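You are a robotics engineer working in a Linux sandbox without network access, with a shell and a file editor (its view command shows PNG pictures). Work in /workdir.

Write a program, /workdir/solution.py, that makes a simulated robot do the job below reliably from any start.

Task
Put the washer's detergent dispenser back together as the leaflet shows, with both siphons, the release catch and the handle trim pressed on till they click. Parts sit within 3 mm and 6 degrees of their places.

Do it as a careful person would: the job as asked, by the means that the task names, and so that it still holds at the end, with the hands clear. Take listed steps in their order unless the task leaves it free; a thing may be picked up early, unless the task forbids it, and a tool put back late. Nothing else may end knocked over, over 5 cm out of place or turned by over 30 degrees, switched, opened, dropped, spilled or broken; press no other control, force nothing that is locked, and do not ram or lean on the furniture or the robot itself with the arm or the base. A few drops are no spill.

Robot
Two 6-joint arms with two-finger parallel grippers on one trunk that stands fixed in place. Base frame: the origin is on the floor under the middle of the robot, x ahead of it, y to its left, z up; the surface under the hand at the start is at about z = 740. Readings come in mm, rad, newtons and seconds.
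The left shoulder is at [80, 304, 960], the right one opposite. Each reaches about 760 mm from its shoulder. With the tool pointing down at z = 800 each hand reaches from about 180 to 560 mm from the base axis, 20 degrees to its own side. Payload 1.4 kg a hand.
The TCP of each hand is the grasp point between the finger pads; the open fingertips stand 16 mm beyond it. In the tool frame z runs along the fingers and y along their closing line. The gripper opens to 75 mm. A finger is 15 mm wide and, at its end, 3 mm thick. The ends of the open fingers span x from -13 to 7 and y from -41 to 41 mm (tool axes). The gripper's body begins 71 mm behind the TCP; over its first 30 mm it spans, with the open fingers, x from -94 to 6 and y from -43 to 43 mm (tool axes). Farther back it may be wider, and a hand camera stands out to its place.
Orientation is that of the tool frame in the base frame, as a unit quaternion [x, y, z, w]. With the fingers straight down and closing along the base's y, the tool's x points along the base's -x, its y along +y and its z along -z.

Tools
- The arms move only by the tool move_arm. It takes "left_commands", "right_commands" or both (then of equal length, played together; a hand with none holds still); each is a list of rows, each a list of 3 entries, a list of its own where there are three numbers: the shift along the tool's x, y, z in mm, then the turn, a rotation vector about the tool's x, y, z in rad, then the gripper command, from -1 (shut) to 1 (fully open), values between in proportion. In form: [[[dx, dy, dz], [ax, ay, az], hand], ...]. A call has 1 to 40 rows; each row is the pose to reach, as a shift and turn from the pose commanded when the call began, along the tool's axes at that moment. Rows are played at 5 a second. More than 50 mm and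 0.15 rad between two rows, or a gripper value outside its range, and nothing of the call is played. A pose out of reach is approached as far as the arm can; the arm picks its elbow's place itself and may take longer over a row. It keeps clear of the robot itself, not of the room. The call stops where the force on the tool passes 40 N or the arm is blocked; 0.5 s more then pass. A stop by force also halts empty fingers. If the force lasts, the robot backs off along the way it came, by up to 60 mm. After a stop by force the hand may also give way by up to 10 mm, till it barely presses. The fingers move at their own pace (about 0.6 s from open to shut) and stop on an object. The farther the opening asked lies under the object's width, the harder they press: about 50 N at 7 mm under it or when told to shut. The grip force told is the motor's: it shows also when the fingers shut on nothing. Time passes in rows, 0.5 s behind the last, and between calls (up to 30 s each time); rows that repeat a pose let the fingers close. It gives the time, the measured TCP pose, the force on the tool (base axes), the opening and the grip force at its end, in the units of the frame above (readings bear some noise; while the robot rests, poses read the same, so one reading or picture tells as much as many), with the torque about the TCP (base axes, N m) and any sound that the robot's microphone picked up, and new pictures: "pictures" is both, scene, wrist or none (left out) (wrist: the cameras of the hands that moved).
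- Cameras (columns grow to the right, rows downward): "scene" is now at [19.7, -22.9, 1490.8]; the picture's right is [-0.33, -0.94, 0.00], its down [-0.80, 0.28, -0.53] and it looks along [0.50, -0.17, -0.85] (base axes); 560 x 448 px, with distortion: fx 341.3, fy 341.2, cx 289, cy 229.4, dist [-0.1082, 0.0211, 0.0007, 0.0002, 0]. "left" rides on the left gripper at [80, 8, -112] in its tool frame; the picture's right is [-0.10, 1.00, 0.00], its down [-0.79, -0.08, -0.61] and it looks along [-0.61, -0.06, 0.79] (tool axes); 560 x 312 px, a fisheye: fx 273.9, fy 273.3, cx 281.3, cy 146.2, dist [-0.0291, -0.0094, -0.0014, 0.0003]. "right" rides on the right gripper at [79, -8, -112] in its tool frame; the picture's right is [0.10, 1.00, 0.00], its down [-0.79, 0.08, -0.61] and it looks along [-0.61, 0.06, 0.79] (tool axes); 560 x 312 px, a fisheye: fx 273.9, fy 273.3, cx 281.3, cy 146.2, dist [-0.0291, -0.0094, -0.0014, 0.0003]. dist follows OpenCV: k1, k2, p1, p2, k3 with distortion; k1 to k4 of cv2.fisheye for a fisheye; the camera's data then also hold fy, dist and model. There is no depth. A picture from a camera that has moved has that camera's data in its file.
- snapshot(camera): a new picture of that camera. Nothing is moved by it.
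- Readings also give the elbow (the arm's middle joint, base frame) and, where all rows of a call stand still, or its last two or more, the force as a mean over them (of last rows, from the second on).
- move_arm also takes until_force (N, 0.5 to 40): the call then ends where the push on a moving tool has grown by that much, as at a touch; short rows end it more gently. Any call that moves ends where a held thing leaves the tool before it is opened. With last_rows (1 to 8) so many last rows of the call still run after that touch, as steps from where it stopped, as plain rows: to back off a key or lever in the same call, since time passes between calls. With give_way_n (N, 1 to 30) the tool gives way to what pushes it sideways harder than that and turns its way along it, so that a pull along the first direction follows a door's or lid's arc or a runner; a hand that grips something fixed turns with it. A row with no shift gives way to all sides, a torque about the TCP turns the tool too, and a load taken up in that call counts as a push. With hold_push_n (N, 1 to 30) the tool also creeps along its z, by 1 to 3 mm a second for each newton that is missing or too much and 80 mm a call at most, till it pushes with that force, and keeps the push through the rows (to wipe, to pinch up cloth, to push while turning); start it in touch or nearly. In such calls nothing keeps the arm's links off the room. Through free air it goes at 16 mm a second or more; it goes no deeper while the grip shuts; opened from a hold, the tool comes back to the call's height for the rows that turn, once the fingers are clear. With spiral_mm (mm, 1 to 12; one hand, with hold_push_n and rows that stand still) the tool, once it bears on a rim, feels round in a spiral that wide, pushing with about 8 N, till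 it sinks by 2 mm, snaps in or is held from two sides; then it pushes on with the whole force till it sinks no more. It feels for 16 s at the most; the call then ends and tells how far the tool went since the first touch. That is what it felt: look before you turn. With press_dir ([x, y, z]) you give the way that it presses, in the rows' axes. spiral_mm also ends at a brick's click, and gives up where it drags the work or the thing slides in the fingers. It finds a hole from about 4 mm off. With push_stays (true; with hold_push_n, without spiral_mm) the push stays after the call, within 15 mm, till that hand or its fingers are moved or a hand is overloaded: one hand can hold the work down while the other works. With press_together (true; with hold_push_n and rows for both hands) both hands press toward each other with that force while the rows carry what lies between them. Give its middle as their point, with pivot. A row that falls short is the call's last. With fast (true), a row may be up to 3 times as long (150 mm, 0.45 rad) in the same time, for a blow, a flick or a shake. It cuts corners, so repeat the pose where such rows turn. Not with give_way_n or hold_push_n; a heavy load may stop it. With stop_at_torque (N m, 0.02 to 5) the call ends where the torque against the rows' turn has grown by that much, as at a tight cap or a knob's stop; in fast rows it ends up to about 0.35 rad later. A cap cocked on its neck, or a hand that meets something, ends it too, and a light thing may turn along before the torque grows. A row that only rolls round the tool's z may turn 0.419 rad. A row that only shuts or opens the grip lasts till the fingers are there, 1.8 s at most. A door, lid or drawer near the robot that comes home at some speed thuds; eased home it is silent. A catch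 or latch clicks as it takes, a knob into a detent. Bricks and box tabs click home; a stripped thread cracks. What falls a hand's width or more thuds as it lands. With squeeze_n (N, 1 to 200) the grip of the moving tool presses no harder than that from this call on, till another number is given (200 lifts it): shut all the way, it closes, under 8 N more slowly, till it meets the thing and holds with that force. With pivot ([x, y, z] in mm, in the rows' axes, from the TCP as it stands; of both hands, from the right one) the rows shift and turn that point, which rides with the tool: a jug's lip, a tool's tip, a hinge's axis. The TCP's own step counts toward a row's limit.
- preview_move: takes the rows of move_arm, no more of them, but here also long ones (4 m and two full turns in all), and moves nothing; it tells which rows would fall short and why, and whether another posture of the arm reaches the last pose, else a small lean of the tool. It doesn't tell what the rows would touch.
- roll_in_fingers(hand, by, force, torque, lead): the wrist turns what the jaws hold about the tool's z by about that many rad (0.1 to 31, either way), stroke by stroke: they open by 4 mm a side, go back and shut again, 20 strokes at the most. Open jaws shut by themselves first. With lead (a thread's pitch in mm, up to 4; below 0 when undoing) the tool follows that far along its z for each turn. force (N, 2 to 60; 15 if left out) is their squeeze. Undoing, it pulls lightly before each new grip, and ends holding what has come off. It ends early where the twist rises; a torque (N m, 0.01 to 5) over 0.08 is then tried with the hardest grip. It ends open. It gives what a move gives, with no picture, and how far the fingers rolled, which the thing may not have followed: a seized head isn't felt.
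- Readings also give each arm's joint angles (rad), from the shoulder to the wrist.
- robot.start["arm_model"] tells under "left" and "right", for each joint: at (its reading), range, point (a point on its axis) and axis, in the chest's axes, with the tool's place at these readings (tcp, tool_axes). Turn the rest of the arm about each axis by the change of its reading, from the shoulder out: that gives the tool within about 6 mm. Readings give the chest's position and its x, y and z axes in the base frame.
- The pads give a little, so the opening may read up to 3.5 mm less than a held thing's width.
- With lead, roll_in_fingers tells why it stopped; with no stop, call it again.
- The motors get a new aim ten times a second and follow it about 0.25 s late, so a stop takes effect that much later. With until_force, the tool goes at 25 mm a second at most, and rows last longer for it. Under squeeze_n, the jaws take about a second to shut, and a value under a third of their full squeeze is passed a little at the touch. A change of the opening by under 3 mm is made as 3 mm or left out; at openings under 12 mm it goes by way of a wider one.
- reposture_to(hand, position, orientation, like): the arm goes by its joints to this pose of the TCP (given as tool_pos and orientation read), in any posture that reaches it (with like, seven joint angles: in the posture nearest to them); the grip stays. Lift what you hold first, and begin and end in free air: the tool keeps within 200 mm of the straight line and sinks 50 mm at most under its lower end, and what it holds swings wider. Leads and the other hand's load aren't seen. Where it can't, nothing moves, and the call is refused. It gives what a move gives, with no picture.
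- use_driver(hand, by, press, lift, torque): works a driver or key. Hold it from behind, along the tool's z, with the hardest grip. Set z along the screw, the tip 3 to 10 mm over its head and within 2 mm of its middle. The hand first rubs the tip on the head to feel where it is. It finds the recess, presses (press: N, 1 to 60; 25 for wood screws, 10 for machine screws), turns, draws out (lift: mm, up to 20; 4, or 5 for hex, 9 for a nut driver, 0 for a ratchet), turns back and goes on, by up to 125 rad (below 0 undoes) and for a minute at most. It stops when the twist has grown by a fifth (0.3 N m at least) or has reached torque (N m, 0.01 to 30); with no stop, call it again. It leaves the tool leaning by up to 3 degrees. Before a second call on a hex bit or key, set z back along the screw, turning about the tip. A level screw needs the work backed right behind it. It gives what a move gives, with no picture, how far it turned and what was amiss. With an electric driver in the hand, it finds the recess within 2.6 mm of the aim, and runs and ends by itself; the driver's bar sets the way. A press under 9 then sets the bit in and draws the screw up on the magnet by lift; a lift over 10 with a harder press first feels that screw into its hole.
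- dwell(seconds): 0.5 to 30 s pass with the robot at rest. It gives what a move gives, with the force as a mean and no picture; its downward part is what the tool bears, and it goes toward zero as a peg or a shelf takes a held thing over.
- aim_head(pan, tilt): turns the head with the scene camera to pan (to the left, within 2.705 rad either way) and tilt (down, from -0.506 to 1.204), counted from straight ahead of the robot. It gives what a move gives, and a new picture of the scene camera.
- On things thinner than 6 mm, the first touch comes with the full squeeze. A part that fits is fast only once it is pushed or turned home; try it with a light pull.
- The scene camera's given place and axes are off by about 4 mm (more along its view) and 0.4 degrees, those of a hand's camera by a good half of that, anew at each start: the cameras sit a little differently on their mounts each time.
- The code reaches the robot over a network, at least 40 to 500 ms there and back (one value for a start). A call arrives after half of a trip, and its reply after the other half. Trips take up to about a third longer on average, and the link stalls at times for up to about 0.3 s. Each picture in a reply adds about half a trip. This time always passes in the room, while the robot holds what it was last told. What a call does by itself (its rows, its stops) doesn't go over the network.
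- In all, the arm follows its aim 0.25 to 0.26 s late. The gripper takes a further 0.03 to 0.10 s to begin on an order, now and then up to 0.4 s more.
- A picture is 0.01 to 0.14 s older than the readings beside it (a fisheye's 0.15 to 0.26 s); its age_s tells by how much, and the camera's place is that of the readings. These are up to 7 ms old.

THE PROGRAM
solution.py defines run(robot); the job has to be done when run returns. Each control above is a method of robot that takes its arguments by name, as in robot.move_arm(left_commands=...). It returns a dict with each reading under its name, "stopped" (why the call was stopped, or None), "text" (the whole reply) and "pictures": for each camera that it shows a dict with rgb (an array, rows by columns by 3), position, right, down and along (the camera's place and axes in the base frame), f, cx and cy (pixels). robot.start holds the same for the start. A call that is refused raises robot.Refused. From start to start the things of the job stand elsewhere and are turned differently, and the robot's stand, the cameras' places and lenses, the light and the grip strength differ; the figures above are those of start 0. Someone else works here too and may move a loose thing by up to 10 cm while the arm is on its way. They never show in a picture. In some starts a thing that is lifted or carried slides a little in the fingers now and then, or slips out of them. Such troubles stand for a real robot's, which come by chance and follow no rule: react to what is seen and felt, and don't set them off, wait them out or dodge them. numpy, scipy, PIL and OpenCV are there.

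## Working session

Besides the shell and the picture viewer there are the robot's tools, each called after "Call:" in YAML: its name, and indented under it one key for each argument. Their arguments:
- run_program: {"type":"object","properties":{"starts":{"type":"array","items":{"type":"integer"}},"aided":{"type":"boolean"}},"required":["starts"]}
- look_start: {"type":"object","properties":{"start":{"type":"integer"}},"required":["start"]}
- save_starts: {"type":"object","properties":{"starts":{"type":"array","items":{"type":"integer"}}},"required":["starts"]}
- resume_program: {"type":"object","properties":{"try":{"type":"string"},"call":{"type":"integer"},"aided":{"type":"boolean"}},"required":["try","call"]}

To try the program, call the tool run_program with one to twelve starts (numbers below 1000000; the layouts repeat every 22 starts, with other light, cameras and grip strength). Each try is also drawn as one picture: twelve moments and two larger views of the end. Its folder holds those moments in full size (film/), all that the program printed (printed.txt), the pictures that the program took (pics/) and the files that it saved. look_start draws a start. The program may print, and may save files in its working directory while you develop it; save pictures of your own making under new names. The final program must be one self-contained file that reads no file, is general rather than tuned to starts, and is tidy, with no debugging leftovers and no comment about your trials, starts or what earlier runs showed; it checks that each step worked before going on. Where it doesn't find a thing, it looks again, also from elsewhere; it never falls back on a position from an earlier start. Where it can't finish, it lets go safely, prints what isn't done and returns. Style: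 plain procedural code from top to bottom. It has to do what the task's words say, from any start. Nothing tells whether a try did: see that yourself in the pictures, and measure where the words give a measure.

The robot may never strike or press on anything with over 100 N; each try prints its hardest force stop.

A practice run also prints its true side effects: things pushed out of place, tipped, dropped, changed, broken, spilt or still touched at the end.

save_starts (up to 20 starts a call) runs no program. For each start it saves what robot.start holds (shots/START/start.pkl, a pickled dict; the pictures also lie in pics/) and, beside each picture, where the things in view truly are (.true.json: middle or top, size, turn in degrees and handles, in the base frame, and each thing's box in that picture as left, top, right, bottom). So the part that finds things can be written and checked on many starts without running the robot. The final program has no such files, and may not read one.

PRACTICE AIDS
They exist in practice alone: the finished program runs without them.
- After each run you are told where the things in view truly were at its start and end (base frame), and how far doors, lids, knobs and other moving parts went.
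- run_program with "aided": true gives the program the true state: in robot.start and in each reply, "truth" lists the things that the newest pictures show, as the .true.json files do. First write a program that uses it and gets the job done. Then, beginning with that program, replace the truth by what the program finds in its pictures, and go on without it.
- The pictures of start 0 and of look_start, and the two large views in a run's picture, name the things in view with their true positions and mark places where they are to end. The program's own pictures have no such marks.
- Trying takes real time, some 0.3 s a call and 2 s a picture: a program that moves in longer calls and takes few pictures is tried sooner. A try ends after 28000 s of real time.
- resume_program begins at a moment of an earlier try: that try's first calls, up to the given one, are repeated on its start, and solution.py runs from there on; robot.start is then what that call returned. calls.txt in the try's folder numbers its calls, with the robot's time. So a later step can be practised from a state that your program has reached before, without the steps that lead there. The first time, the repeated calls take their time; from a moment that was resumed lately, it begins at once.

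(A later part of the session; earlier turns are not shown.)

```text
truly, at the end (base frame, mm): detergent dispenser middle [367.0, 3.0, 767.0], turned -161.0 degrees; gel flap middle [423.0, -25.0, 779.0], turned 19.0 degrees; bleach baffle middle [319.0, -27.0, 777.0], turned 19.0 degrees; softener cover middle [373.0, -46.0, 799.0], turned 19.0 degrees; front panel middle [334.0, 95.0, 779.0], turned -161.0 degrees; green siphon middle [334.0, -68.0, 766.0], turned 105.0 degrees; release catch middle [436.0, -59.0, 794.0], turned 20.0 degrees; handle trim middle [331.0, 102.0, 816.0], turned 19.0 degrees; slotted rest middle [408.0, 315.0, 750.0], turned -88.0 degrees
................................................................................................................................................................................................................................................................................................................................................................................................................................................................................................................................................................................................................................................................................................................................................................................................................................................................................................................................................................................................................................................................................................................................................................................................................................................................................................................................................................................................................................................................................................................................................................................................................................................................................................................................................................................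...................................................................................................................................................................................................................................................................................................................................................................................................................................................................................................................................................................................................................................................................................................................................................................................................................

start 231: the program ran to its end; ended at 1151 s after 399 calls; force stops 0; side effects: none; picture: runs/028_start231/film.png
truly, at the start (base frame, mm): detergent dispenser middle [616.0, 58.0, 768.0], turned -102.0 degrees; gel flap middle [501.0, 401.0, 779.0], turned -81.0 degrees; bleach baffle middle [516.0, 302.0, 779.0], turned -81.0 degrees; softener cover middle [723.0, -228.0, 753.0], turned -109.0 degrees; front panel middle [346.0, 284.0, 776.0], turned -82.0 degrees; blue siphon middle [397.0, 75.0, 749.0], turned 164.0 degrees; green siphon middle [386.0, 155.0, 749.0], turned -9.0 degrees; release catch middle [410.0, -11.0, 751.0], turned -128.0 degrees; handle trim middle [563.0, -149.0, 747.0], turned -155.0 degrees; slotted rest middle [548.0, 357.0, 750.0], turned -81.0 degrees; drying mat middle [607.0, 60.0, 741.0], turned -102.0 degrees
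truly, at the end (base frame, mm): detergent dispenser middle [373.0, -43.0, 765.0], turned -160.0 degrees; gel flap middle [430.0, -70.0, 776.0], turned -159.0 degrees; bleach baffle middle [325.0, -74.0, 776.0], turned -160.0 degrees; softener cover middle [379.0, -93.0, 797.0], turned 20.0 degrees; front panel middle [339.0, 49.0, 778.0], turned -160.0 degrees; green siphon middle [340.0, -114.0, 765.0], turned -153.0 degrees; release catch middle [442.0, -103.0, 791.0], turned 21.0 degrees; handle trim middle [336.0, 56.0, 815.0], turned -160.0 degrees; slotted rest middle [548.0, 357.0, 750.0], turned -81.0 degrees
...........................................................................................................................................................................................................................................................................................................................................................................................................................................................................................................................................................................................................................................................................................................................................................................................................................................................................................................................................................................................................................................................................................................................................................................................................................................................................................................................................................................................................................................................................................................................................................................................................................................................................................................................................................................................................................................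........................................................................................................................................................................................................................................................................................................................................................................................................................................................................................................................................................................................................................................................................................................................................................

start 232: the program ran to its end; ended at 954 s after 339 calls; force stops 0; side effects: none; picture: runs/028_start232/film.png
truly, at the start (base frame, mm): detergent dispenser middle [302.0, 277.0, 765.0], turned -93.0 degrees; gel flap middle [389.0, 535.0, 779.0], turned -85.0 degrees; bleach baffle middle [398.0, 435.0, 779.0], turned -85.0 degrees; softener cover middle [355.0, 57.0, 753.0], turned -82.0 degrees; front panel middle [640.0, 479.0, 776.0], turned 92.0 degrees; blue siphon middle [523.0, -9.0, 749.0], turned 84.0 degrees; green siphon middle [504.0, 90.0, 749.0], turned -23.0 degrees; release catch middle [314.0, 156.0, 751.0], turned 56.0 degrees; handle trim middle [606.0, -16.0, 747.0], turned -144.0 degrees; slotted rest middle [433.0, 489.0, 750.0], turned -85.0 degrees; drying mat middle [520.0, 250.0, 741.0], turned -90.0 degrees
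truly, at the end (base frame, mm): detergent dispenser middle [431.0, 240.0, 768.0], turned -160.0 degrees; gel flap middle [488.0, 212.0, 779.0], turned -161.0 degrees; bleach baffle middle [383.0, 210.0, 779.0], turned -161.0 degrees; softener cover middle [437.0, 189.0, 800.0], turned -161.0 degrees; front panel middle [398.0, 332.0, 781.0], turned -160.0 degrees; green siphon middle [398.0, 168.0, 768.0], turned -63.0 degrees; release catch middle [500.0, 178.0, 794.0], turned 19.0 degrees; handle trim middle [396.0, 339.0, 818.0], turned -160.0 degrees; slotted rest middle [433.0, 489.0, 750.0], turned -84.0 degrees
..........................................................................................................................................................................................................................................................................................................................................................................................................................................................................................................................................................................................................................................................................................................................................................................................................................................................................................................................................................................................................................................................................................................................................................................................................................................................................................................................................................................................................................................................................................................................................................................................................................................................................................................................................................................................................................................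.........................................................................................................................................................................................................................................................................................................................................................................................................................................................................................................................................................................................................................................................................................................................................................

start 234: the program ran to its end; ended at 1672 s after 324 calls; force stops 0; side effects: none; picture: runs/028_start234/film.png
truly, at the start (base frame, mm): detergent dispenser middle [542.0, 242.0, 768.0], turned -88.0 degrees; gel flap middle [528.0, 570.0, 779.0], turned -124.0 degrees; bleach baffle middle [472.0, 487.0, 779.0], turned -124.0 degrees; softener cover middle [654.0, 10.0, 753.0], turned 53.0 degrees; front panel middle [307.0, 285.0, 776.0], turned -81.0 degrees; blue siphon middle [549.0, -13.0, 749.0], turned -159.0 degrees; green siphon middle [337.0, -99.0, 749.0], turned 13.0 degrees; release catch middle [711.0, -89.0, 751.0], turned 67.0 degrees; handle trim middle [477.0, 64.0, 747.0], turned 134.0 degrees; drying mat middle [532.0, 242.0, 741.0], turned -88.0 degrees; slotted rest middle [533.0, 506.0, 750.0], turned -124.0 degrees
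truly, at the end (base frame, mm): detergent dispenser middle [461.0, 242.0, 768.0], turned 179.0 degrees; gel flap middle [528.0, 570.0, 779.0], turned -124.0 degrees; bleach baffle middle [472.0, 487.0, 779.0], turned -124.0 degrees; softener cover middle [654.0, 10.0, 753.0], turned 53.0 degrees; front panel middle [307.0, 285.0, 776.0], turned -81.0 degrees; blue siphon middle [547.0, -2.0, 749.0], turned 112.0 degrees; green siphon middle [337.0, -99.0, 749.0], turned 13.0 degrees; release catch middle [711.0, -89.0, 751.0], turned 67.0 degrees; handle trim middle [381.0, 56.0, 747.0], turned 133.0 degrees; slotted rest middle [533.0, 506.0, 750.0], turned -124.0 degrees
..................................................................................................................................................................................................................................................................................................................................................................................................................................................................................................................................................................................................................................................................................................................................................................................................................................................................................................................................................................................................................................................................................................................................................................................................................................................................................................................................................................................................................................................................................................................................................................................................................................................................................................................................................................................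.................................................................................................................................................................................................................................................................................................................................................................................................................................................................................................................................................................................................................................................................................................................................................................................................................

start 236: the program ran to its end; ended at 985 s after 339 calls; force stops 0; side effects: none; picture: runs/028_start236/film.png
truly, at the start (base frame, mm): detergent dispenser middle [587.0, -48.0, 768.0], turned -92.0 degrees; gel flap middle [511.0, 278.0, 779.0], turned -85.0 degrees; bleach baffle middle [519.0, 178.0, 779.0], turned -85.0 degrees; softener cover middle [349.0, -266.0, 753.0], turned 167.0 degrees; front panel middle [375.0, 274.0, 776.0], turned 136.0 degrees; blue siphon middle [367.0, -89.0, 749.0], turned 138.0 degrees; green siphon middle [557.0, -394.0, 749.0], turned 3.0 degrees; release catch middle [470.0, -325.0, 751.0], turned -53.0 degrees; handle trim middle [374.0, 9.0, 747.0], turned -111.0 degrees; slotted rest middle [555.0, 231.0, 750.0], turned -85.0 degrees; drying mat middle [577.0, -48.0, 741.0], turned -92.0 degrees
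truly, at the end (base frame, mm): detergent dispenser middle [371.0, -43.0, 767.0], turned -160.0 degrees; gel flap middle [428.0, -70.0, 779.0], turned 21.0 degrees; bleach baffle middle [323.0, -74.0, 777.0], turned 20.0 degrees; softener cover middle [377.0, -93.0, 799.0], turned -159.0 degrees; front panel middle [337.0, 49.0, 779.0], turned -160.0 degrees; green siphon middle [339.0, -115.0, 766.0], turned -76.0 degrees; release catch middle [440.0, -103.0, 794.0], turned 21.0 degrees; handle trim middle [334.0, 55.0, 816.0], turned 21.0 degrees
.................................................................................................................................................................................................................................................................................................................................................................................................................................................................................................................................................................................................................................................................................................................................................................................................................................................................................................................................................................................................................................................................................................................................................................................................................................................................................................................................................................................................................................................................................................................................................................................................................................................................................................................................................................................................................................................................................................................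..................................................................................................................................................................................................................................................................................................................................................................................................................................................................................................................................................................................................................................................................................

start 239: the program ran to its end; ended at 1113 s after 389 calls; force stops 0; side effects: none; picture: runs/028_start239/film.png
truly, at the start (base frame, mm): detergent dispenser middle [562.0, 73.0, 768.0], turned -93.0 degrees; gel flap middle [441.0, 411.0, 779.0], turned -105.0 degrees; bleach baffle middle [415.0, 314.0, 779.0], turned -105.0 degrees; softener cover middle [659.0, -216.0, 753.0], turned 72.0 degrees; front panel middle [490.0, 304.0, 782.0], turned 106.0 degrees; blue siphon middle [365.0, 202.0, 749.0], turned -162.0 degrees; green siphon middle [495.0, -242.0, 749.0], turned -5.0 degrees; release catch middle [297.0, -119.0, 751.0], turned -105.0 degrees; handle trim middle [506.0, -133.0, 747.0], turned -143.0 degrees; slotted rest middle [467.0, 352.0, 750.0], turned -105.0 degrees; drying mat middle [552.0, 74.0, 741.0], turned -93.0 degrees
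truly, at the end (base frame, mm): detergent dispenser middle [400.0, 2.0, 767.0], turned -139.0 degrees; gel flap middle [463.0, -4.0, 780.0], turned 41.0 degrees; bleach baffle middle [366.0, -43.0, 778.0], turned 40.0 degrees; softener cover middle [423.0, -42.0, 800.0], turned -139.0 degrees; front panel middle [337.0, 77.0, 779.0], turned -139.0 degrees; green siphon middle [395.0, -76.0, 767.0], turned -140.0 degrees; release catch middle [486.0, -31.0, 795.0], turned 42.0 degrees; handle trim middle [332.0, 82.0, 816.0], turned -140.0 degrees; slotted rest middle [465.0, 352.0, 750.0], turned -107.0 degrees
.................................................................................................................................................................................................................................................................................................................................................................................................................................................................................................................................................................................................................................................................................................................................................................................................................................................................................................................................................................................................................................................................................................................................................................................................................................................................................................................................................................................................................................................................................................................................................................................................................................................................................................................................................................................................................................................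..................................................................................................................................................................................................................................................................................................................................................................................................................................................................................................................................................................................................................................................................................................................................................

start 241: the program ran to its end; ended at 921 s after 324 calls; force stops 0; side effects: none; picture: runs/028_start241/film.png
truly, at the start (base frame, mm): detergent dispenser middle [384.0, 303.0, 767.0], turned -144.0 degrees; gel flap middle [437.0, 598.0, 779.0], turned -91.0 degrees; bleach baffle middle [435.0, 499.0, 779.0], turned -91.0 degrees; softener cover middle [472.0, -66.0, 753.0], turned 146.0 degrees; front panel middle [643.0, 541.0, 776.0], turned -47.0 degrees; blue siphon middle [382.0, 100.0, 749.0], turned -43.0 degrees; green siphon middle [537.0, 100.0, 749.0], turned 77.0 degrees; release catch middle [559.0, 178.0, 751.0], turned -175.0 degrees; handle trim middle [627.0, -76.0, 747.0], turned -109.0 degrees; slotted rest middle [476.0, 548.0, 750.0], turned -91.0 degrees; drying mat middle [570.0, 300.0, 741.0], turned -90.0 degrees
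truly, at the end (base frame, mm): detergent dispenser middle [383.0, 303.0, 767.0], turned -144.0 degrees; gel flap middle [445.0, 292.0, 779.0], turned -144.0 degrees; bleach baffle middle [345.0, 260.0, 778.0], turned -144.0 degrees; softener cover middle [403.0, 258.0, 799.0], turned -144.0 degrees; front panel middle [325.0, 381.0, 779.0], turned -144.0 degrees; green siphon middle [372.0, 225.0, 766.0], turned -165.0 degrees; release catch middle [466.0, 263.0, 794.0], turned 35.0 degrees; handle trim middle [320.0, 387.0, 815.0], turned 35.0 degrees; slotted rest middle [475.0, 548.0, 750.0], turned -91.0 degrees
...........................................................................................................................................................................................................................................................................................................................................................................................................................................................................................................................................................................................................................................................................................................................................................................................................................................................................................................................................................................................................................................................................................................................................................................................................................................................................................................................................................................................................................................................................................................................................................................................................................................................................................................................................................................................................................................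........................................................................................................................................................................................................................................................................................................................................................................................................................................................................................................................................................................................................................................................................................................................................................
```

```bash
cd /workdir; python dev/sum.py 028; grep -v "^#[0-9]* *pick\|^  pick" runs/028_*234/printed.txt | cut -c1-170 | sed -n 12,70p
```

```text
220 L0 slid bls:1@17 grs:1@18 soc:2 rec:6@18 slid gef:1 blb:1 frp:1 hat:17@18 The dispenser is together. t=1607
223 L3 bls:1@14 grs:1@20 soc:2 rec:1@18 gef:1 blb:1 frp:1 hat:1@16 The dispenser is together. t=947
227 L7 bls:1@14 rch grs:1@11 slid soc:1 rec:2@14 gef:1 blb:1 frp:1 hat:3@12 The dispenser is together. t=1502
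229 L9 bls:1@14 grs:1@13 soc:3 rec:1@16 gef:1 blb:1 frp:1 hat:1@16 The dispenser is together. t=1157
230 L10 slid slid bls:1@15 slid grs:1@16 slid soc:4 rec:2@17 gef:1 blb:1 frp:2 hat:3@19 The dispenser is together. t=970
231 L11 bls:1@14 rch rch grs:1@13 soc:1 STOP BACK(0) LOST rec:3@18 gef:3 blb:1 slid frp:1 hat:2@19 The dispenser is together. t=1151
232 L12 bls:1@17 grs:1@15 soc:5 rec:1@17 gef:1 slid blb:1 STOP BACK(0) LOST rch slid frp:2 hat:1@13 The dispenser is together. t=954
234 L14 Not fitted: blue siphon, gre t=1672
236 L16 bls:1@19 slid grs:1@14 soc:2 rec:1@16 gef:1 slid blb:1 frp:1 hat:6@16 The dispenser is together. t=985
238 L18 STOP LOST bls:1@18 slid grs:1@15 soc:6 rec:3@16 NOMOVE slid gef:1 rch rch blb:1 STOP frp:1 hat:1@19 The dispenser is together. t=1315
239 L19 slid bls:1@14 grs:1@14 soc:6 rec:3@16 gef:1 blb:1 BACK(3) frp:1 slid hat:4@17 The dispenser is together. t=1113
241 L21 bls:1@13 grs:1@11 soc:1 rec:2@16 gef:1 blb:1 frp:1 hat:1@20 The dispenser is together. t=921
#0 work pose: stay 131.2 move 24.1 there 22.6
left w4+24 lean 10->10 skew 0 roll 6->-83 m 0.66 0.61 to [460. 240.] up [0. 0. 1.] yaw -90 gap 24
calib left dispenser 1 [543.5 241.  741.6] [-0.   0.2  0.2  0.2 -2.2  0. ] [2.9 6.4 2.1]
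#1 calib left dispenser 2 [542.  241.4 742.4] [-0.2  0.3  0.1  0.2 -2.4 -0.6] [2.  5.5 1.6]
#2 calib left rest 3 [535.6 507.9 738.9] [-0.2  0.3  0.1  0.2 -2.5 -0.5] [2.4 5.9 3.5]
#3 calib left rest 4 [535.8 507.9 738.8] [-0.2  0.5  0.1  0.1 -2.8 -0.9] [1.9 6.3 4.8]
#4 calib left dispenser 5 [543.4 239.8 743.9] [-0.1  0.1  0.5  0.1 -2.8 -1.2] [3.5 6.4 3.8]
#10   shut 6.2 [-1.6 -0.  -2.2][-0.  -0.2  0. ]
  lifted 0.95 6.2 [-1.4 -1.6 -2.2][ 0.4 -0.2  0.5]
#11   over spot 0.94 6.2 [ 0.2 -1.7 -0. ][0.4 0.1 0.6]
#12   down [ 0.7 -0.6  4.6][-0.1 -0.  -0.3]
#13 inspect dispenser left 0.99 [459.4 241.8 767.9] [ 0. -0.  1.]
#14 work pose: stay 22.3 move 23.7 there 22.3
calib right dispenser 0 [459.4 241.8 740. ] [0. 0. 0. 0. 0. 0.] [0. 0. 0.]
#15 calib right dispenser 0 [459.4 241.8 740. ] [0. 0. 0. 0. 0. 0.] [0. 0. 0.]
#16 calib right rest 0 [535.8 508.4 739. ] [0. 0. 0. 0. 0. 0.] [0. 0. 0.]
#17 calib right rest 0 [535.8 508.4 739. ] [0. 0. 0. 0. 0. 0.] [0. 0. 0.]
#18 calib right dispenser 0 [459.4 241.8 740. ] [0. 0. 0. 0. 0. 0.] [0. 0. 0.]
#19 calib right dispenser 0 [459.4 241.8 740. ] [0. 0. 0. 0. 0. 0.] [0. 0. 0.]
#20 calib right dispenser 0 [459.4 241.8 740. ] [0. 0. 0. 0. 0. 0.] [0. 0. 0.]
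#21 inspect blue siphon right 0.78 [531.5 -29.8 748.4] [1. 0. 0.]
#22 mouth blue siphon 35.0 0.89
plan blue siphon 6.1 right w18+24 lean 20->20 skew 0 roll 6->-73 m 0.31 0.78 to [ 430. -198.] up [1. 0. 0.] yaw 0 gap 24
calib right dispenser 0 [459.4 241.8 740. ] [0. 0. 0. 0. 0. 0.] [0. 0. 0.]
#23 calib right dispenser 0 [459.4 241.8 740. ] [0. 0. 0. 0. 0. 0.] [0. 0. 0.]
#24 calib right rest 0 [535.8 508.4 739. ] [0. 0. 0. 0. 0. 0.] [0. 0. 0.]
#25 calib right rest 0 [535.8 508.4 739. ] [0. 0. 0. 0. 0. 0.] [0. 0. 0.]
#26 calib right dispenser 0 [459.4 241.8 740. ] [0. 0. 0. 0. 0. 0.] [0. 0. 0.]
#27 calib right dispenser 0 [459.4 241.8 740. ] [0. 0. 0. 0. 0. 0.] [0. 0. 0.]
#28 calib right dispenser 0 [459.4 241.8 740. ] [0. 0. 0. 0. 0. 0.] [0. 0. 0.]
#32   shut 0.0 [-0.4 -0.  -0.6][-0.   0.3  0. ]
calib right dispenser 0 [459.4 241.8 740. ] [0. 0. 0. 0. 0. 0.] [0. 0. 0.]
#33 calib right dispenser 0 [459.4 241.8 740. ] [0. 0. 0. 0. 0. 0.] [0. 0. 0.]
#34 calib right rest 0 [535.8 508.4 739. ] [0. 0. 0. 0. 0. 0.] [0. 0. 0.]
#35 calib right rest 0 [535.8 508.4 739. ] [0. 0. 0. 0. 0. 0.] [0. 0. 0.]
#36 calib right dispenser 0 [459.4 241.8 740. ] [0. 0. 0. 0. 0. 0.] [0. 0. 0.]
#37 calib right dispenser 0 [459.4 241.8 740. ] [0. 0. 0. 0. 0. 0.] [0. 0. 0.]
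#38 calib right dispenser 0 [459.4 241.8 740. ] [0. 0. 0. 0. 0. 0.] [0. 0. 0.]
#39 inspect blue siphon right 0.67 [537.9 -36.3 748.1] [ 1. -0.  0.]
#40 mouth blue siphon 35.0 1.00
plan blue siphon 6.1 right w18+24 lean 20->20 skew 0 roll 6->-73 m 0.29 0.78 to [ 430. -198.] up [1. 0. 0.] yaw 0 gap 24
calib right dispenser 0 [459.4 241.8 740. ] [0. 0. 0. 0. 0. 0.] [0. 0. 0.]
#41 calib right dispenser 0 [459.4 241.8 740. ] [0. 0. 0. 0. 0. 0.] [0. 0. 0.]
#42 calib right rest 0 [535.8 508.4 739. ] [0. 0. 0. 0. 0. 0.] [0. 0. 0.]
#43 calib right rest 0 [535.8 508.4 739. ] [0. 0. 0. 0. 0. 0.] [0. 0. 0.]
#44 calib right dispenser 0 [459.4 241.8 740. ] [0. 0. 0. 0. 0. 0.] [0. 0. 0.]
#45 calib right dispenser 0 [459.4 241.8 740. ] [0. 0. 0. 0. 0. 0.] [0. 0. 0.]
#46 calib right dispenser 0 [459.4 241.8 740. ] [0. 0. 0. 0. 0. 0.] [0. 0. 0.]
#49 calib right dispenser 0 [459.4 241.8 740. ] [0. 0. 0. 0. 0. 0.] [0. 0. 0.]
#50 calib right dispenser 0 [459.4 241.8 740. ] [0. 0. 0. 0. 0. 0.] [0. 0. 0.]
#51 calib right rest 0 [535.8 508.4 739. ] [0. 0. 0. 0. 0. 0.] [0. 0. 0.]
#52 calib right rest 0 [535.8 508.4 739. ] [0. 0. 0. 0. 0. 0.] [0. 0. 0.]
#53 calib right dispenser 0 [459.4 241.8 740. ] [0. 0. 0. 0. 0. 0.] [0. 0. 0.]
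#54 calib right dispenser 0 [459.4 241.8 740. ] [0. 0. 0. 0. 0. 0.] [0. 0. 0.]
#55 calib right dispenser 0 [459.4 241.8 740. ] [0. 0. 0. 0. 0. 0.] [0. 0. 0.]
#56 inspect blue siphon right 0.69 [525.1 -30.5 748.5] [ 1.  0. -0.]
#57 mouth blue siphon 35.0 1.04
plan blue siphon 6.1 right w18+24 lean 20->20 skew 0 roll 0->-73 m 0.37 0.78 to [ 430. -198.] up [1. 0. 0.] yaw 0 gap 24
calib right dispenser 0 [459.4 241.8 740. ] [0. 0. 0. 0. 0. 0.] [0. 0. 0.]
```

```bash
cd /workdir && ls && ls src dev tmp | head -150 && wc -l src/*.py
```

```text
dev
pics
runs
shots
solution.py
src
start0
tmp
dev:
base.py
build.sh
crop.py
e1.py
e2.py
e3.py
e4.py
e5.py
ed.py
eng0.py
layouts.py
log.py
mont.py
off.py
r1.py
resume.py
sum.py
view.py
vis0.py
x0.py
x1.py
x2.py
x3.py
x4.py
x5.py
y1.py
y2.py
y3.py

src:
p1_geometry.py
p2_shapes.py
p3_vision.py
p4_moves.py
p5_looking.py
p6_room.py
p7_planning.py
p8_skills.py
p9_run.py

tmp:
a.png
b.png
b1.py
c1.py
c2.py
e1.py
e2.py
e3.py
e4.py
f1.py
f2.py
f3.py
f4.py
f5.py
f6.py
fit_011_start12.pkl
fit_011_start2.pkl
g1.py
g10.py
g2.py
g3.py
g4.py
g5.py
g6.py
g7.py
g8.py
g9.py
k.py
k2.py
keep.pkl
layouts.png
layouts_.py
m0.png
m1.png
m1.py
m2.png
m2.py
m3.png
mk_layouts.py
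mv.py
o.txt
o1.txt
o2.txt
p1.py
pa.txt
pb.txt
plans.txt
poses1.pkl
poses2.pkl
pv.py
q1.py
q2.py
q3.py
q4.py
q5.py
q6.py
q7.py
q8.py
room0.pkl
room1.pkl
room10.pkl
room11.pkl
room12.pkl
room13.pkl
room14.pkl
room15.pkl
room16.pkl
room17.pkl
room18.pkl
room19.pkl
room2.pkl
room20.pkl
room21.pkl
room3.pkl
room4.pkl
room5.pkl
room6.pkl
room7.pkl
room8.pkl
room9.pkl
s1.py
s1_100.png
s1_109.png
s2.py
src_v1
src_v2
src_v3
src_v4
state.py
t1.py
t2.py
t3.py
t4.py
t5.py
t6.py
t7.py
v.png
v2.png
  121 src/p1_geometry.py
  145 src/p2_shapes.py
  251 src/p3_vision.py
  117 src/p4_moves.py
  177 src/p5_looking.py
  137 src/p6_room.py
  286 src/p7_planning.py
  527 src/p8_skills.py
   88 src/p9_run.py
 1849 total
```

```bash
cd /workdir && cat src/p1*.py src/p2*.py
```

```text
"""Puts the washer's detergent dispenser together in the order of its leaflet.

Lengths are in mm, poses are 4x4 matrices. Every part has its origin in the middle of its
underside, with x to the right, y to the rear and z up as it sits in the dispenser.
"""
import cv2
import numpy as np
from scipy.linalg import block_diag
from scipy.spatial import ConvexHull
from scipy.spatial.transform import Rotation

TABLE_Z = 740.0
X, Y, Z = np.eye(3)
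DEG = np.pi / 180
HALF_TURN = np.diag([-1.0, -1.0, 1.0, 1.0])


# ---------------------------------------------------------------- poses

def turn(vector):
    return Rotation.from_rotvec(vector).as_matrix()


def pose(place=(0, 0, 0), axes=np.eye(3)):
    place, axes = np.asarray(place, float), np.asarray(axes, float)
    T = np.zeros(np.broadcast_shapes(place.shape[:-1], axes.shape[:-2]) + (4, 4))
    T[..., :3, :3], T[..., :3, 3], T[..., 3, 3] = axes, place, 1
    return T


def inv(T):
    return np.linalg.inv(T)


def apply(T, points):
    return np.asarray(points, float) @ np.swapaxes(T[..., :3, :3], -1, -2) + (T[:3, 3] if T.ndim == 2 else T[..., None, :3, 3])


def unit(v):
    return v / (np.linalg.norm(v, axis=-1, keepdims=True) + 1e-12)


def to_pose(step):
    return pose(step[:3], turn(step[3:]))


def to_step(T):
    return np.r_[T[:3, 3], Rotation.from_matrix(T[:3, :3]).as_rotvec()]


def shifted(T, by):
    return pose(by) @ T


def turned(T, vector, about):
    R = turn(vector)
    return pose(about - R @ about, R) @ T


def angle_between(a, b):
    return np.arccos(np.clip(np.sum(unit(a) * unit(b), -1), -1, 1))


def aligning(a, b):
    """The smallest turn that takes direction a to direction b."""
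    return unit(np.cross(a, b)) * angle_between(a, b)


# ---------------------------------------------------------------- the arms

SIDE = {'left': 1.0, 'right': -1.0}
OTHER = {'left': 'right', 'right': 'left'}
DOWN = np.diag([-1.0, 1.0, -1.0])
JOINT_LOW = np.array([-2.58, -1.535, 0.035, -1.535, 0.035, -2.059])
JOINT_HIGH = np.array([3.01, 2.059, 3.054, 1.535, 3.106, 2.059])
JOINT_STIFFNESS = np.array([80, 105, 48, 9, 9, 9]) * 1e3  # N mm per rad
UPPER_ARM, FOREARM, FOREARM_RISE, WRIST_LINK, SHOULDER_OUT = 264.0, 245.0, 60.0, 74.0, 20.0
WRIST_IN_TOOL = np.array([-44.0, 0.0, -166.3])


def arm_base(hand):
    return np.array([60.0, 300.0 * SIDE[hand], 960.0])


def joints_for(hand, T):
    """Joint angles for tool poses, and how much room is left to the nearest limit (below 0: out of reach)."""
    s, R = SIDE[hand], T[..., :3, :3]
    wrist = T[..., :3, 3] + R @ WRIST_IN_TOOL - arm_base(hand)
    swing = np.arctan2(wrist[..., 1], wrist[..., 0])
    cos, sin, along = np.cos(swing), np.sin(swing), R[..., 2]
    lean = np.arctan2(along[..., 0] * cos + along[..., 1] * sin, -along[..., 2])
    aside = np.arcsin(np.clip(along[..., 1] * cos - along[..., 0] * sin, -1, 1))
    out = np.hypot(wrist[..., 0], wrist[..., 1]) - SHOULDER_OUT - WRIST_LINK * np.sin(lean)
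    up = wrist[..., 2] + WRIST_LINK * np.cos(lean)
    a, b, span = UPPER_ARM, np.hypot(FOREARM, FOREARM_RISE), np.hypot(out, up)
    bend = np.arccos(np.clip((span ** 2 - a * a - b * b) / (2 * a * b), -1, 0.99))
    shoulder = np.arctan2(out, up) - np.arctan2(b * np.sin(bend), a + b * np.cos(bend))
    elbow = bend + np.arctan2(FOREARM_RISE, FOREARM)
    level = -np.stack([np.cos(lean) * cos, np.cos(lean) * sin, np.sin(lean)], -1)
    roll = np.arctan2(np.sum(np.cross(level, R[..., 0]) * along, -1), np.sum(level * R[..., 0], -1))
    q = np.stack([-s * swing, shoulder, elbow, np.pi - lean - shoulder - elbow, np.pi / 2 + s * aside, -s * roll], -1)
    return q, np.minimum(np.minimum(q - JOINT_LOW, JOINT_HIGH - q).min(-1), (a + b - span) / 100)


def arm_points(hand, q):
    """Shoulder, elbow and the two wrist points, with the tool's axes."""
    s = SIDE[hand]
    swing, fore, lean = -s * q[0], q[1] + q[2], np.pi - q[1] - q[2] - q[3]
    out = np.cumsum([SHOULDER_OUT, UPPER_ARM * np.sin(q[1]), FOREARM * np.sin(fore) - FOREARM_RISE * np.cos(fore),
                     WRIST_LINK * np.sin(lean)])
    up = np.cumsum([0, UPPER_ARM * np.cos(q[1]), FOREARM * np.cos(fore) + FOREARM_RISE * np.sin(fore),
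                    -WRIST_LINK * np.cos(lean)])
    points = arm_base(hand) + np.stack([out * np.cos(swing), out * np.sin(swing), up], 1)
    return points, turn(Z * swing) @ turn(-Y * lean) @ turn(X * s * (q[4] - np.pi / 2)) @ DOWN @ turn(-Z * s * q[5])


def tool_for(hand, q):
    points, R = arm_points(hand, q)
    return pose(points[-1] - R @ WRIST_IN_TOOL, R)


# ---------------------------------------------------------------- shapes

def within(boxes, points):
    return ((points[:, None] > boxes[:, 0::2]) & (points[:, None] < boxes[:, 1::2])).all(-1).any(-1)


def skin(box, spacing):
    """Points all over the surface of a box."""
    ticks = [np.linspace(low, high, int((high - low) / spacing) + 2) for low, high in np.reshape(box, (3, 2))]
    faces = [np.meshgrid(*[t[[0, -1]] if i == k else t for i, t in enumerate(ticks)]) for k in range(3)]
    return np.unique(np.concatenate([np.stack(face, -1).reshape(-1, 3) for face in faces]), axis=0)


def solid(boxes=(), cylinders=(), spacing=2.0, most=99):
    """A shape of boxes (x, x, y, y, z, z) and upright cylinders (x, y, radius, z, z).

    Its edges are sampled as rows of point, direction and the normals of the two faces that meet there.
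    """
    boxes, cylinders = np.array(boxes, float).reshape(-1, 6), np.array(cylinders, float).reshape(-1, 5)
    edges, axes = [], np.eye(3)
    for box in boxes:
        for k in range(3):
            u, v, length = (k + 1) % 3, (k + 2) % 3, box[2 * k + 1] - box[2 * k]
            count = np.clip(int(length / spacing), 3, most) if length > 3.5 else 0
            for t in box[2 * k] + length * (np.arange(count) + 0.5) / max(count, 1):
                for i, j in np.ndindex(2, 2):
                    point = axes[k] * t + axes[u] * box[2 * u + i] + axes[v] * box[2 * v + j]
                    edges.append([point, axes[k], axes[u] * (2 * i - 1), axes[v] * (2 * j - 1)])
    for x, y, radius, low, high in cylinders:
        for a in np.linspace(0, 2 * np.pi, int(2 * np.pi * radius / spacing), endpoint=False):
            out = np.array([np.cos(a), np.sin(a), 0])
            edges += [[out * radius + (x, y, z), np.cross(Z, out), out, Z * up] for z, up in ((low, -1), (high, 1))]
    edges = np.array(edges)
    cores = np.array([[x - r * 0.7, x + r * 0.7, y - r * 0.7, y + r * 0.7, low, high] for x, y, r, low, high in cylinders])
    hulls = np.array([[x - r, x + r, y - r, y + r, low, high] for x, y, r, low, high in cylinders])
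    opaque, bulk = np.vstack([boxes, cores.reshape(-1, 6)]), np.vstack([boxes, hulls.reshape(-1, 6)])
    point, a, b = edges[:, 0], edges[:, 2] * 0.15, edges[:, 3] * 0.15
    buried = within(opaque, point + a + b) | within(opaque, point + a - b) | within(opaque, point - a + b)
    corners = np.concatenate([skin(box, 1e3) for box in bulk])
    return {'edges': edges[~buried], 'cylinders': cylinders, 'opaque': opaque, 'bulk': bulk, 'spacing': spacing,
            'corners': corners, 'skin': np.concatenate([skin(box, 1.4) for box in bulk]),
            'middle': (corners.min(0) + corners.max(0)) / 2, 'size': np.ptp(corners, axis=0)}


def dispenser_boxes():
    boxes = [(-78, 78, -95, -92, 0, 50), (-78, 78, 92, 95, 0, 50), (-78, 78, -95, 95, 0, 3), (-56.25, -32.25, 73, 92, 0, 40)]
    boxes += [(x - 1.5, x + 1.5, -95, 95, 0, 50) for x in (-76.5, -12, 34, 76.5)]
    for x in (-55, 55):
        boxes += [(x - 7.5, x - 5.5, -93, -80, 0, 50), (x + 5.5, x + 7.5, -93, -80, 0, 50), (x - 7.5, x + 7.5, -82, -80, 0, 50)]
    return boxes


def plate_boxes(width):
    return [(-width / 2, width / 2, -2, 2, 0, 44.5), (-11, 11, -2, 2, 43, 65)]


def rest_boxes():
    walls = [(x - 19, x + 19, y - 1.5, y + 1.5, 5, 20) for x in (-50, 50) for y in (-49, -41)]
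    return [(-100, 100, -65, 65, 0, 6)] + walls + [(x - 8, x + 8, y - 1.5, y + 1.5, 5, 20) for x in (-75, 75) for y in (28, 52)]


def panel_boxes():
    hooks = [box for x in (-55, 55) for box in ((x - 4, x + 4, 7, 21, 50, 56.5), (x - 4, x + 4, 13, 21, 26.5, 51))]
    return [(-95, 95, -8, 8, 0, 66)] + hooks


# A finger in the tool's frame: rows of z, the x of its back and its thickness. Its front is at x = 7.
FINGER = np.array([(16, -4, 2), (12.4, -7.6, 2.3), (4.4, -15, 3.8), (-3.6, -20.7, 5.2), (-13.6, -27, 7.1), (-25.6, -34.7, 12.2),
                   (-38, -56, 20), (-50, -98, 28), (-68, -98, 31)])
PALM = np.array([(-98, 8, -50, 50, -100, -64), (-76, -12, -32, 32, -200, -100)], float)


def finger_corners(opening, sign, rows):
    return np.array([(x, sign * (opening / 2 + out), z) for z, back, thick in rows for x in (back, 7.2) for out in (0, thick)])


def open_fingers():
    """The edges by which the hand's camera sees the outline of its open fingers."""
    edges = []
    for sign in (-1, 1):
        for (z0, back0, thick0), (z1, back1, thick1) in zip(FINGER[1:5], FINGER[2:6]):
            inner = np.array([(back0, sign * 37.5, z0), (back1, sign * 37.5, z1)]), -sign * Y, unit(-X + 0.8 * Z)
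            outer = np.array([(7.2, sign * (37.5 + thick0), z0), (7.2, sign * (37.5 + thick1), z1)]), X, sign * Y
            for ends, a, b in (inner, outer):
                edges += [[point, unit(ends[1] - ends[0]), a, b] for point in np.linspace(*ends, 9, endpoint=False)]
    return {'edges': np.array(edges), 'cylinders': [], 'opaque': np.zeros((0, 6)), 'middle': np.zeros(3), 'size': 1e3}


POSTS = [(11, 52, 4.5, 3, 35), (55.25, 56, 4.5, 3, 35)]
SHAPE = {
    'dispenser': solid(dispenser_boxes(), POSTS, 3.0),
    'blue siphon': solid((), [(0, 0, 9, 0, 35)], 1.5),
    'green siphon': solid((), [(0, 0, 9, 0, 35)], 1.5),
    'softener cover': solid([(-24.5, 24.5, -45, 45, 6, 9), (-20.5, 20.5, -42, 42, 0, 7), (-3, 3, -20, 20, 8, 26)]),
    'release catch': solid([(-15, 15, -9.5, 9.5, 0, 22)], (), 1.5),
    'gel flap': solid(plate_boxes(60), (), 1.0, 20),
    'bleach baffle': solid(plate_boxes(38), (), 1.0, 20),
    'front panel': solid(panel_boxes(), [(x, 0, 2.5, 65, 73) for x in (-35, 35)], 1.5, 20),
    'handle trim': solid([(-55, 55, -8, 8, 0, 14)], (), 1.2, 24),
    'rest': solid(rest_boxes(), (), 4.0),
    'leaflet': solid([(-210, 210, 0, 4, 0, 297)], (), 8.0),
    'fingers': open_fingers(),
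}
# The ways a thing can rest: the direction in its own frame that then points up, first as it is usually found.
RESTS = {'dispenser': [Z], 'rest': [Z], 'leaflet': [(0, -0.5, 0.866)], 'blue siphon': [X, Z], 'green siphon': [X, Z],
         'softener cover': [Z, (0.62, 0, -0.785)], 'release catch': [Z, X, Y], 'gel flap': [Z, Y], 'bleach baffle': [Z, Y],
         'front panel': [Z, Y, (0, -0.9, 0.44)], 'handle trim': [Z]}
SIPHONS, PLATES = ('blue siphon', 'green siphon'), ('gel flap', 'bleach baffle')
ROUNDING = {'release catch': 1.5, 'blue siphon': 1.5, 'green siphon': 1.5, 'gel flap': 3.0, 'bleach baffle': 3.0}
HUES = {'blue siphon': (95, 155), 'gel flap': (160, 197), 'green siphon': (198, 250), 'bleach baffle': (270, 328),
        'release catch': (335, 385), 'softener cover': (35, 88)}

# The parts in the leaflet's order: their seat in the dispenser, how far above it they meet their guide,
# and how far off in x and y they still slip into that guide.
PARTS = {
    'blue siphon': ((11, 52, 7.5), 27.5, (1.1, 1.1)),
    'green siphon': ((55.25, 56, 7.5), 27.5, (1.1, 1.1)),
    'softener cover': ((11, 49, 44), 6, (1.3, 1.5)),
    'release catch': ((-44.25, 81.3, 40), 9, (1.0, 1.0)),
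    'gel flap': ((-44.25, 45, 3), 47, (2.0, 1.0)),
    'bleach baffle': ((55.25, 12, 3), 47, (2.0, 1.0)),
    'front panel': ((0, -103.6, 1.5), 22, (1.5, 1.1)),
    'handle trim': ((0, -103.8, 67.5), 7, (1.0, 0.9)),
}
CLICKING = SIPHONS + ('release catch', 'handle trim')
# Where the fingers can hold a thing: the point between their pads, their closing line, the width there, and a cost.
SIPHON_HOLDS = [((0, 0, z), (np.cos(a), np.sin(a), 0), 18, 0) for z in (31, 22) for a in np.arange(6) * np.pi / 6]
PLATE_HOLDS = [((0, 0, 57), Y, 4, 0), ((0, 0, 56), X, 22, 0.6), ((0, 0, 60), X, 22, 1.0)]
HOLDS = {
    'dispenser': [((-12, y, 39), X, 4, (y / 50) ** 2) for y in (-70, -50, -25, 24, 68)],
    'blue siphon': SIPHON_HOLDS,
    'green siphon': SIPHON_HOLDS,
    'softener cover': [((0, y, 20), X, 6, abs(y) / 40) for y in (-12, 0, 12)] + [((0, 0, 20), Y, 40, 0.4)],
    'release catch': [((0, 0, z), axis, width, 0) for z in (17, 11) for axis, width in ((X, 30), (Y, 19))],
    'gel flap': PLATE_HOLDS,
    'bleach baffle': PLATE_HOLDS,
    'front panel': [((x, 0, z), Y, 16, (x / 60) ** 2) for x in (-80, -20, 0, 20, 80) for z in (60, 50)],
    'handle trim': [((x, 0, 9), Y, 16, (x / 35) ** 2) for x in (-40, -20, 0, 20, 40)],
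}
# By how many degrees the fingers may meet a loose thing askew: about the vertical, and about the thing's length.
SKEWS = {'softener cover': ((0, 15, 30), (0, 15, 30)), 'release catch': ((0, 10, 20), (0, 15, 30)),
         'blue siphon': ((0, 15, 30), (0, 15, 30)), 'green siphon': ((0, 15, 30), (0, 15, 30)),
         'front panel': ((0, 10), (0, 10, 20, 30)), 'handle trim': ((0, 12, 25, 40), (0, 10, 20))}
```

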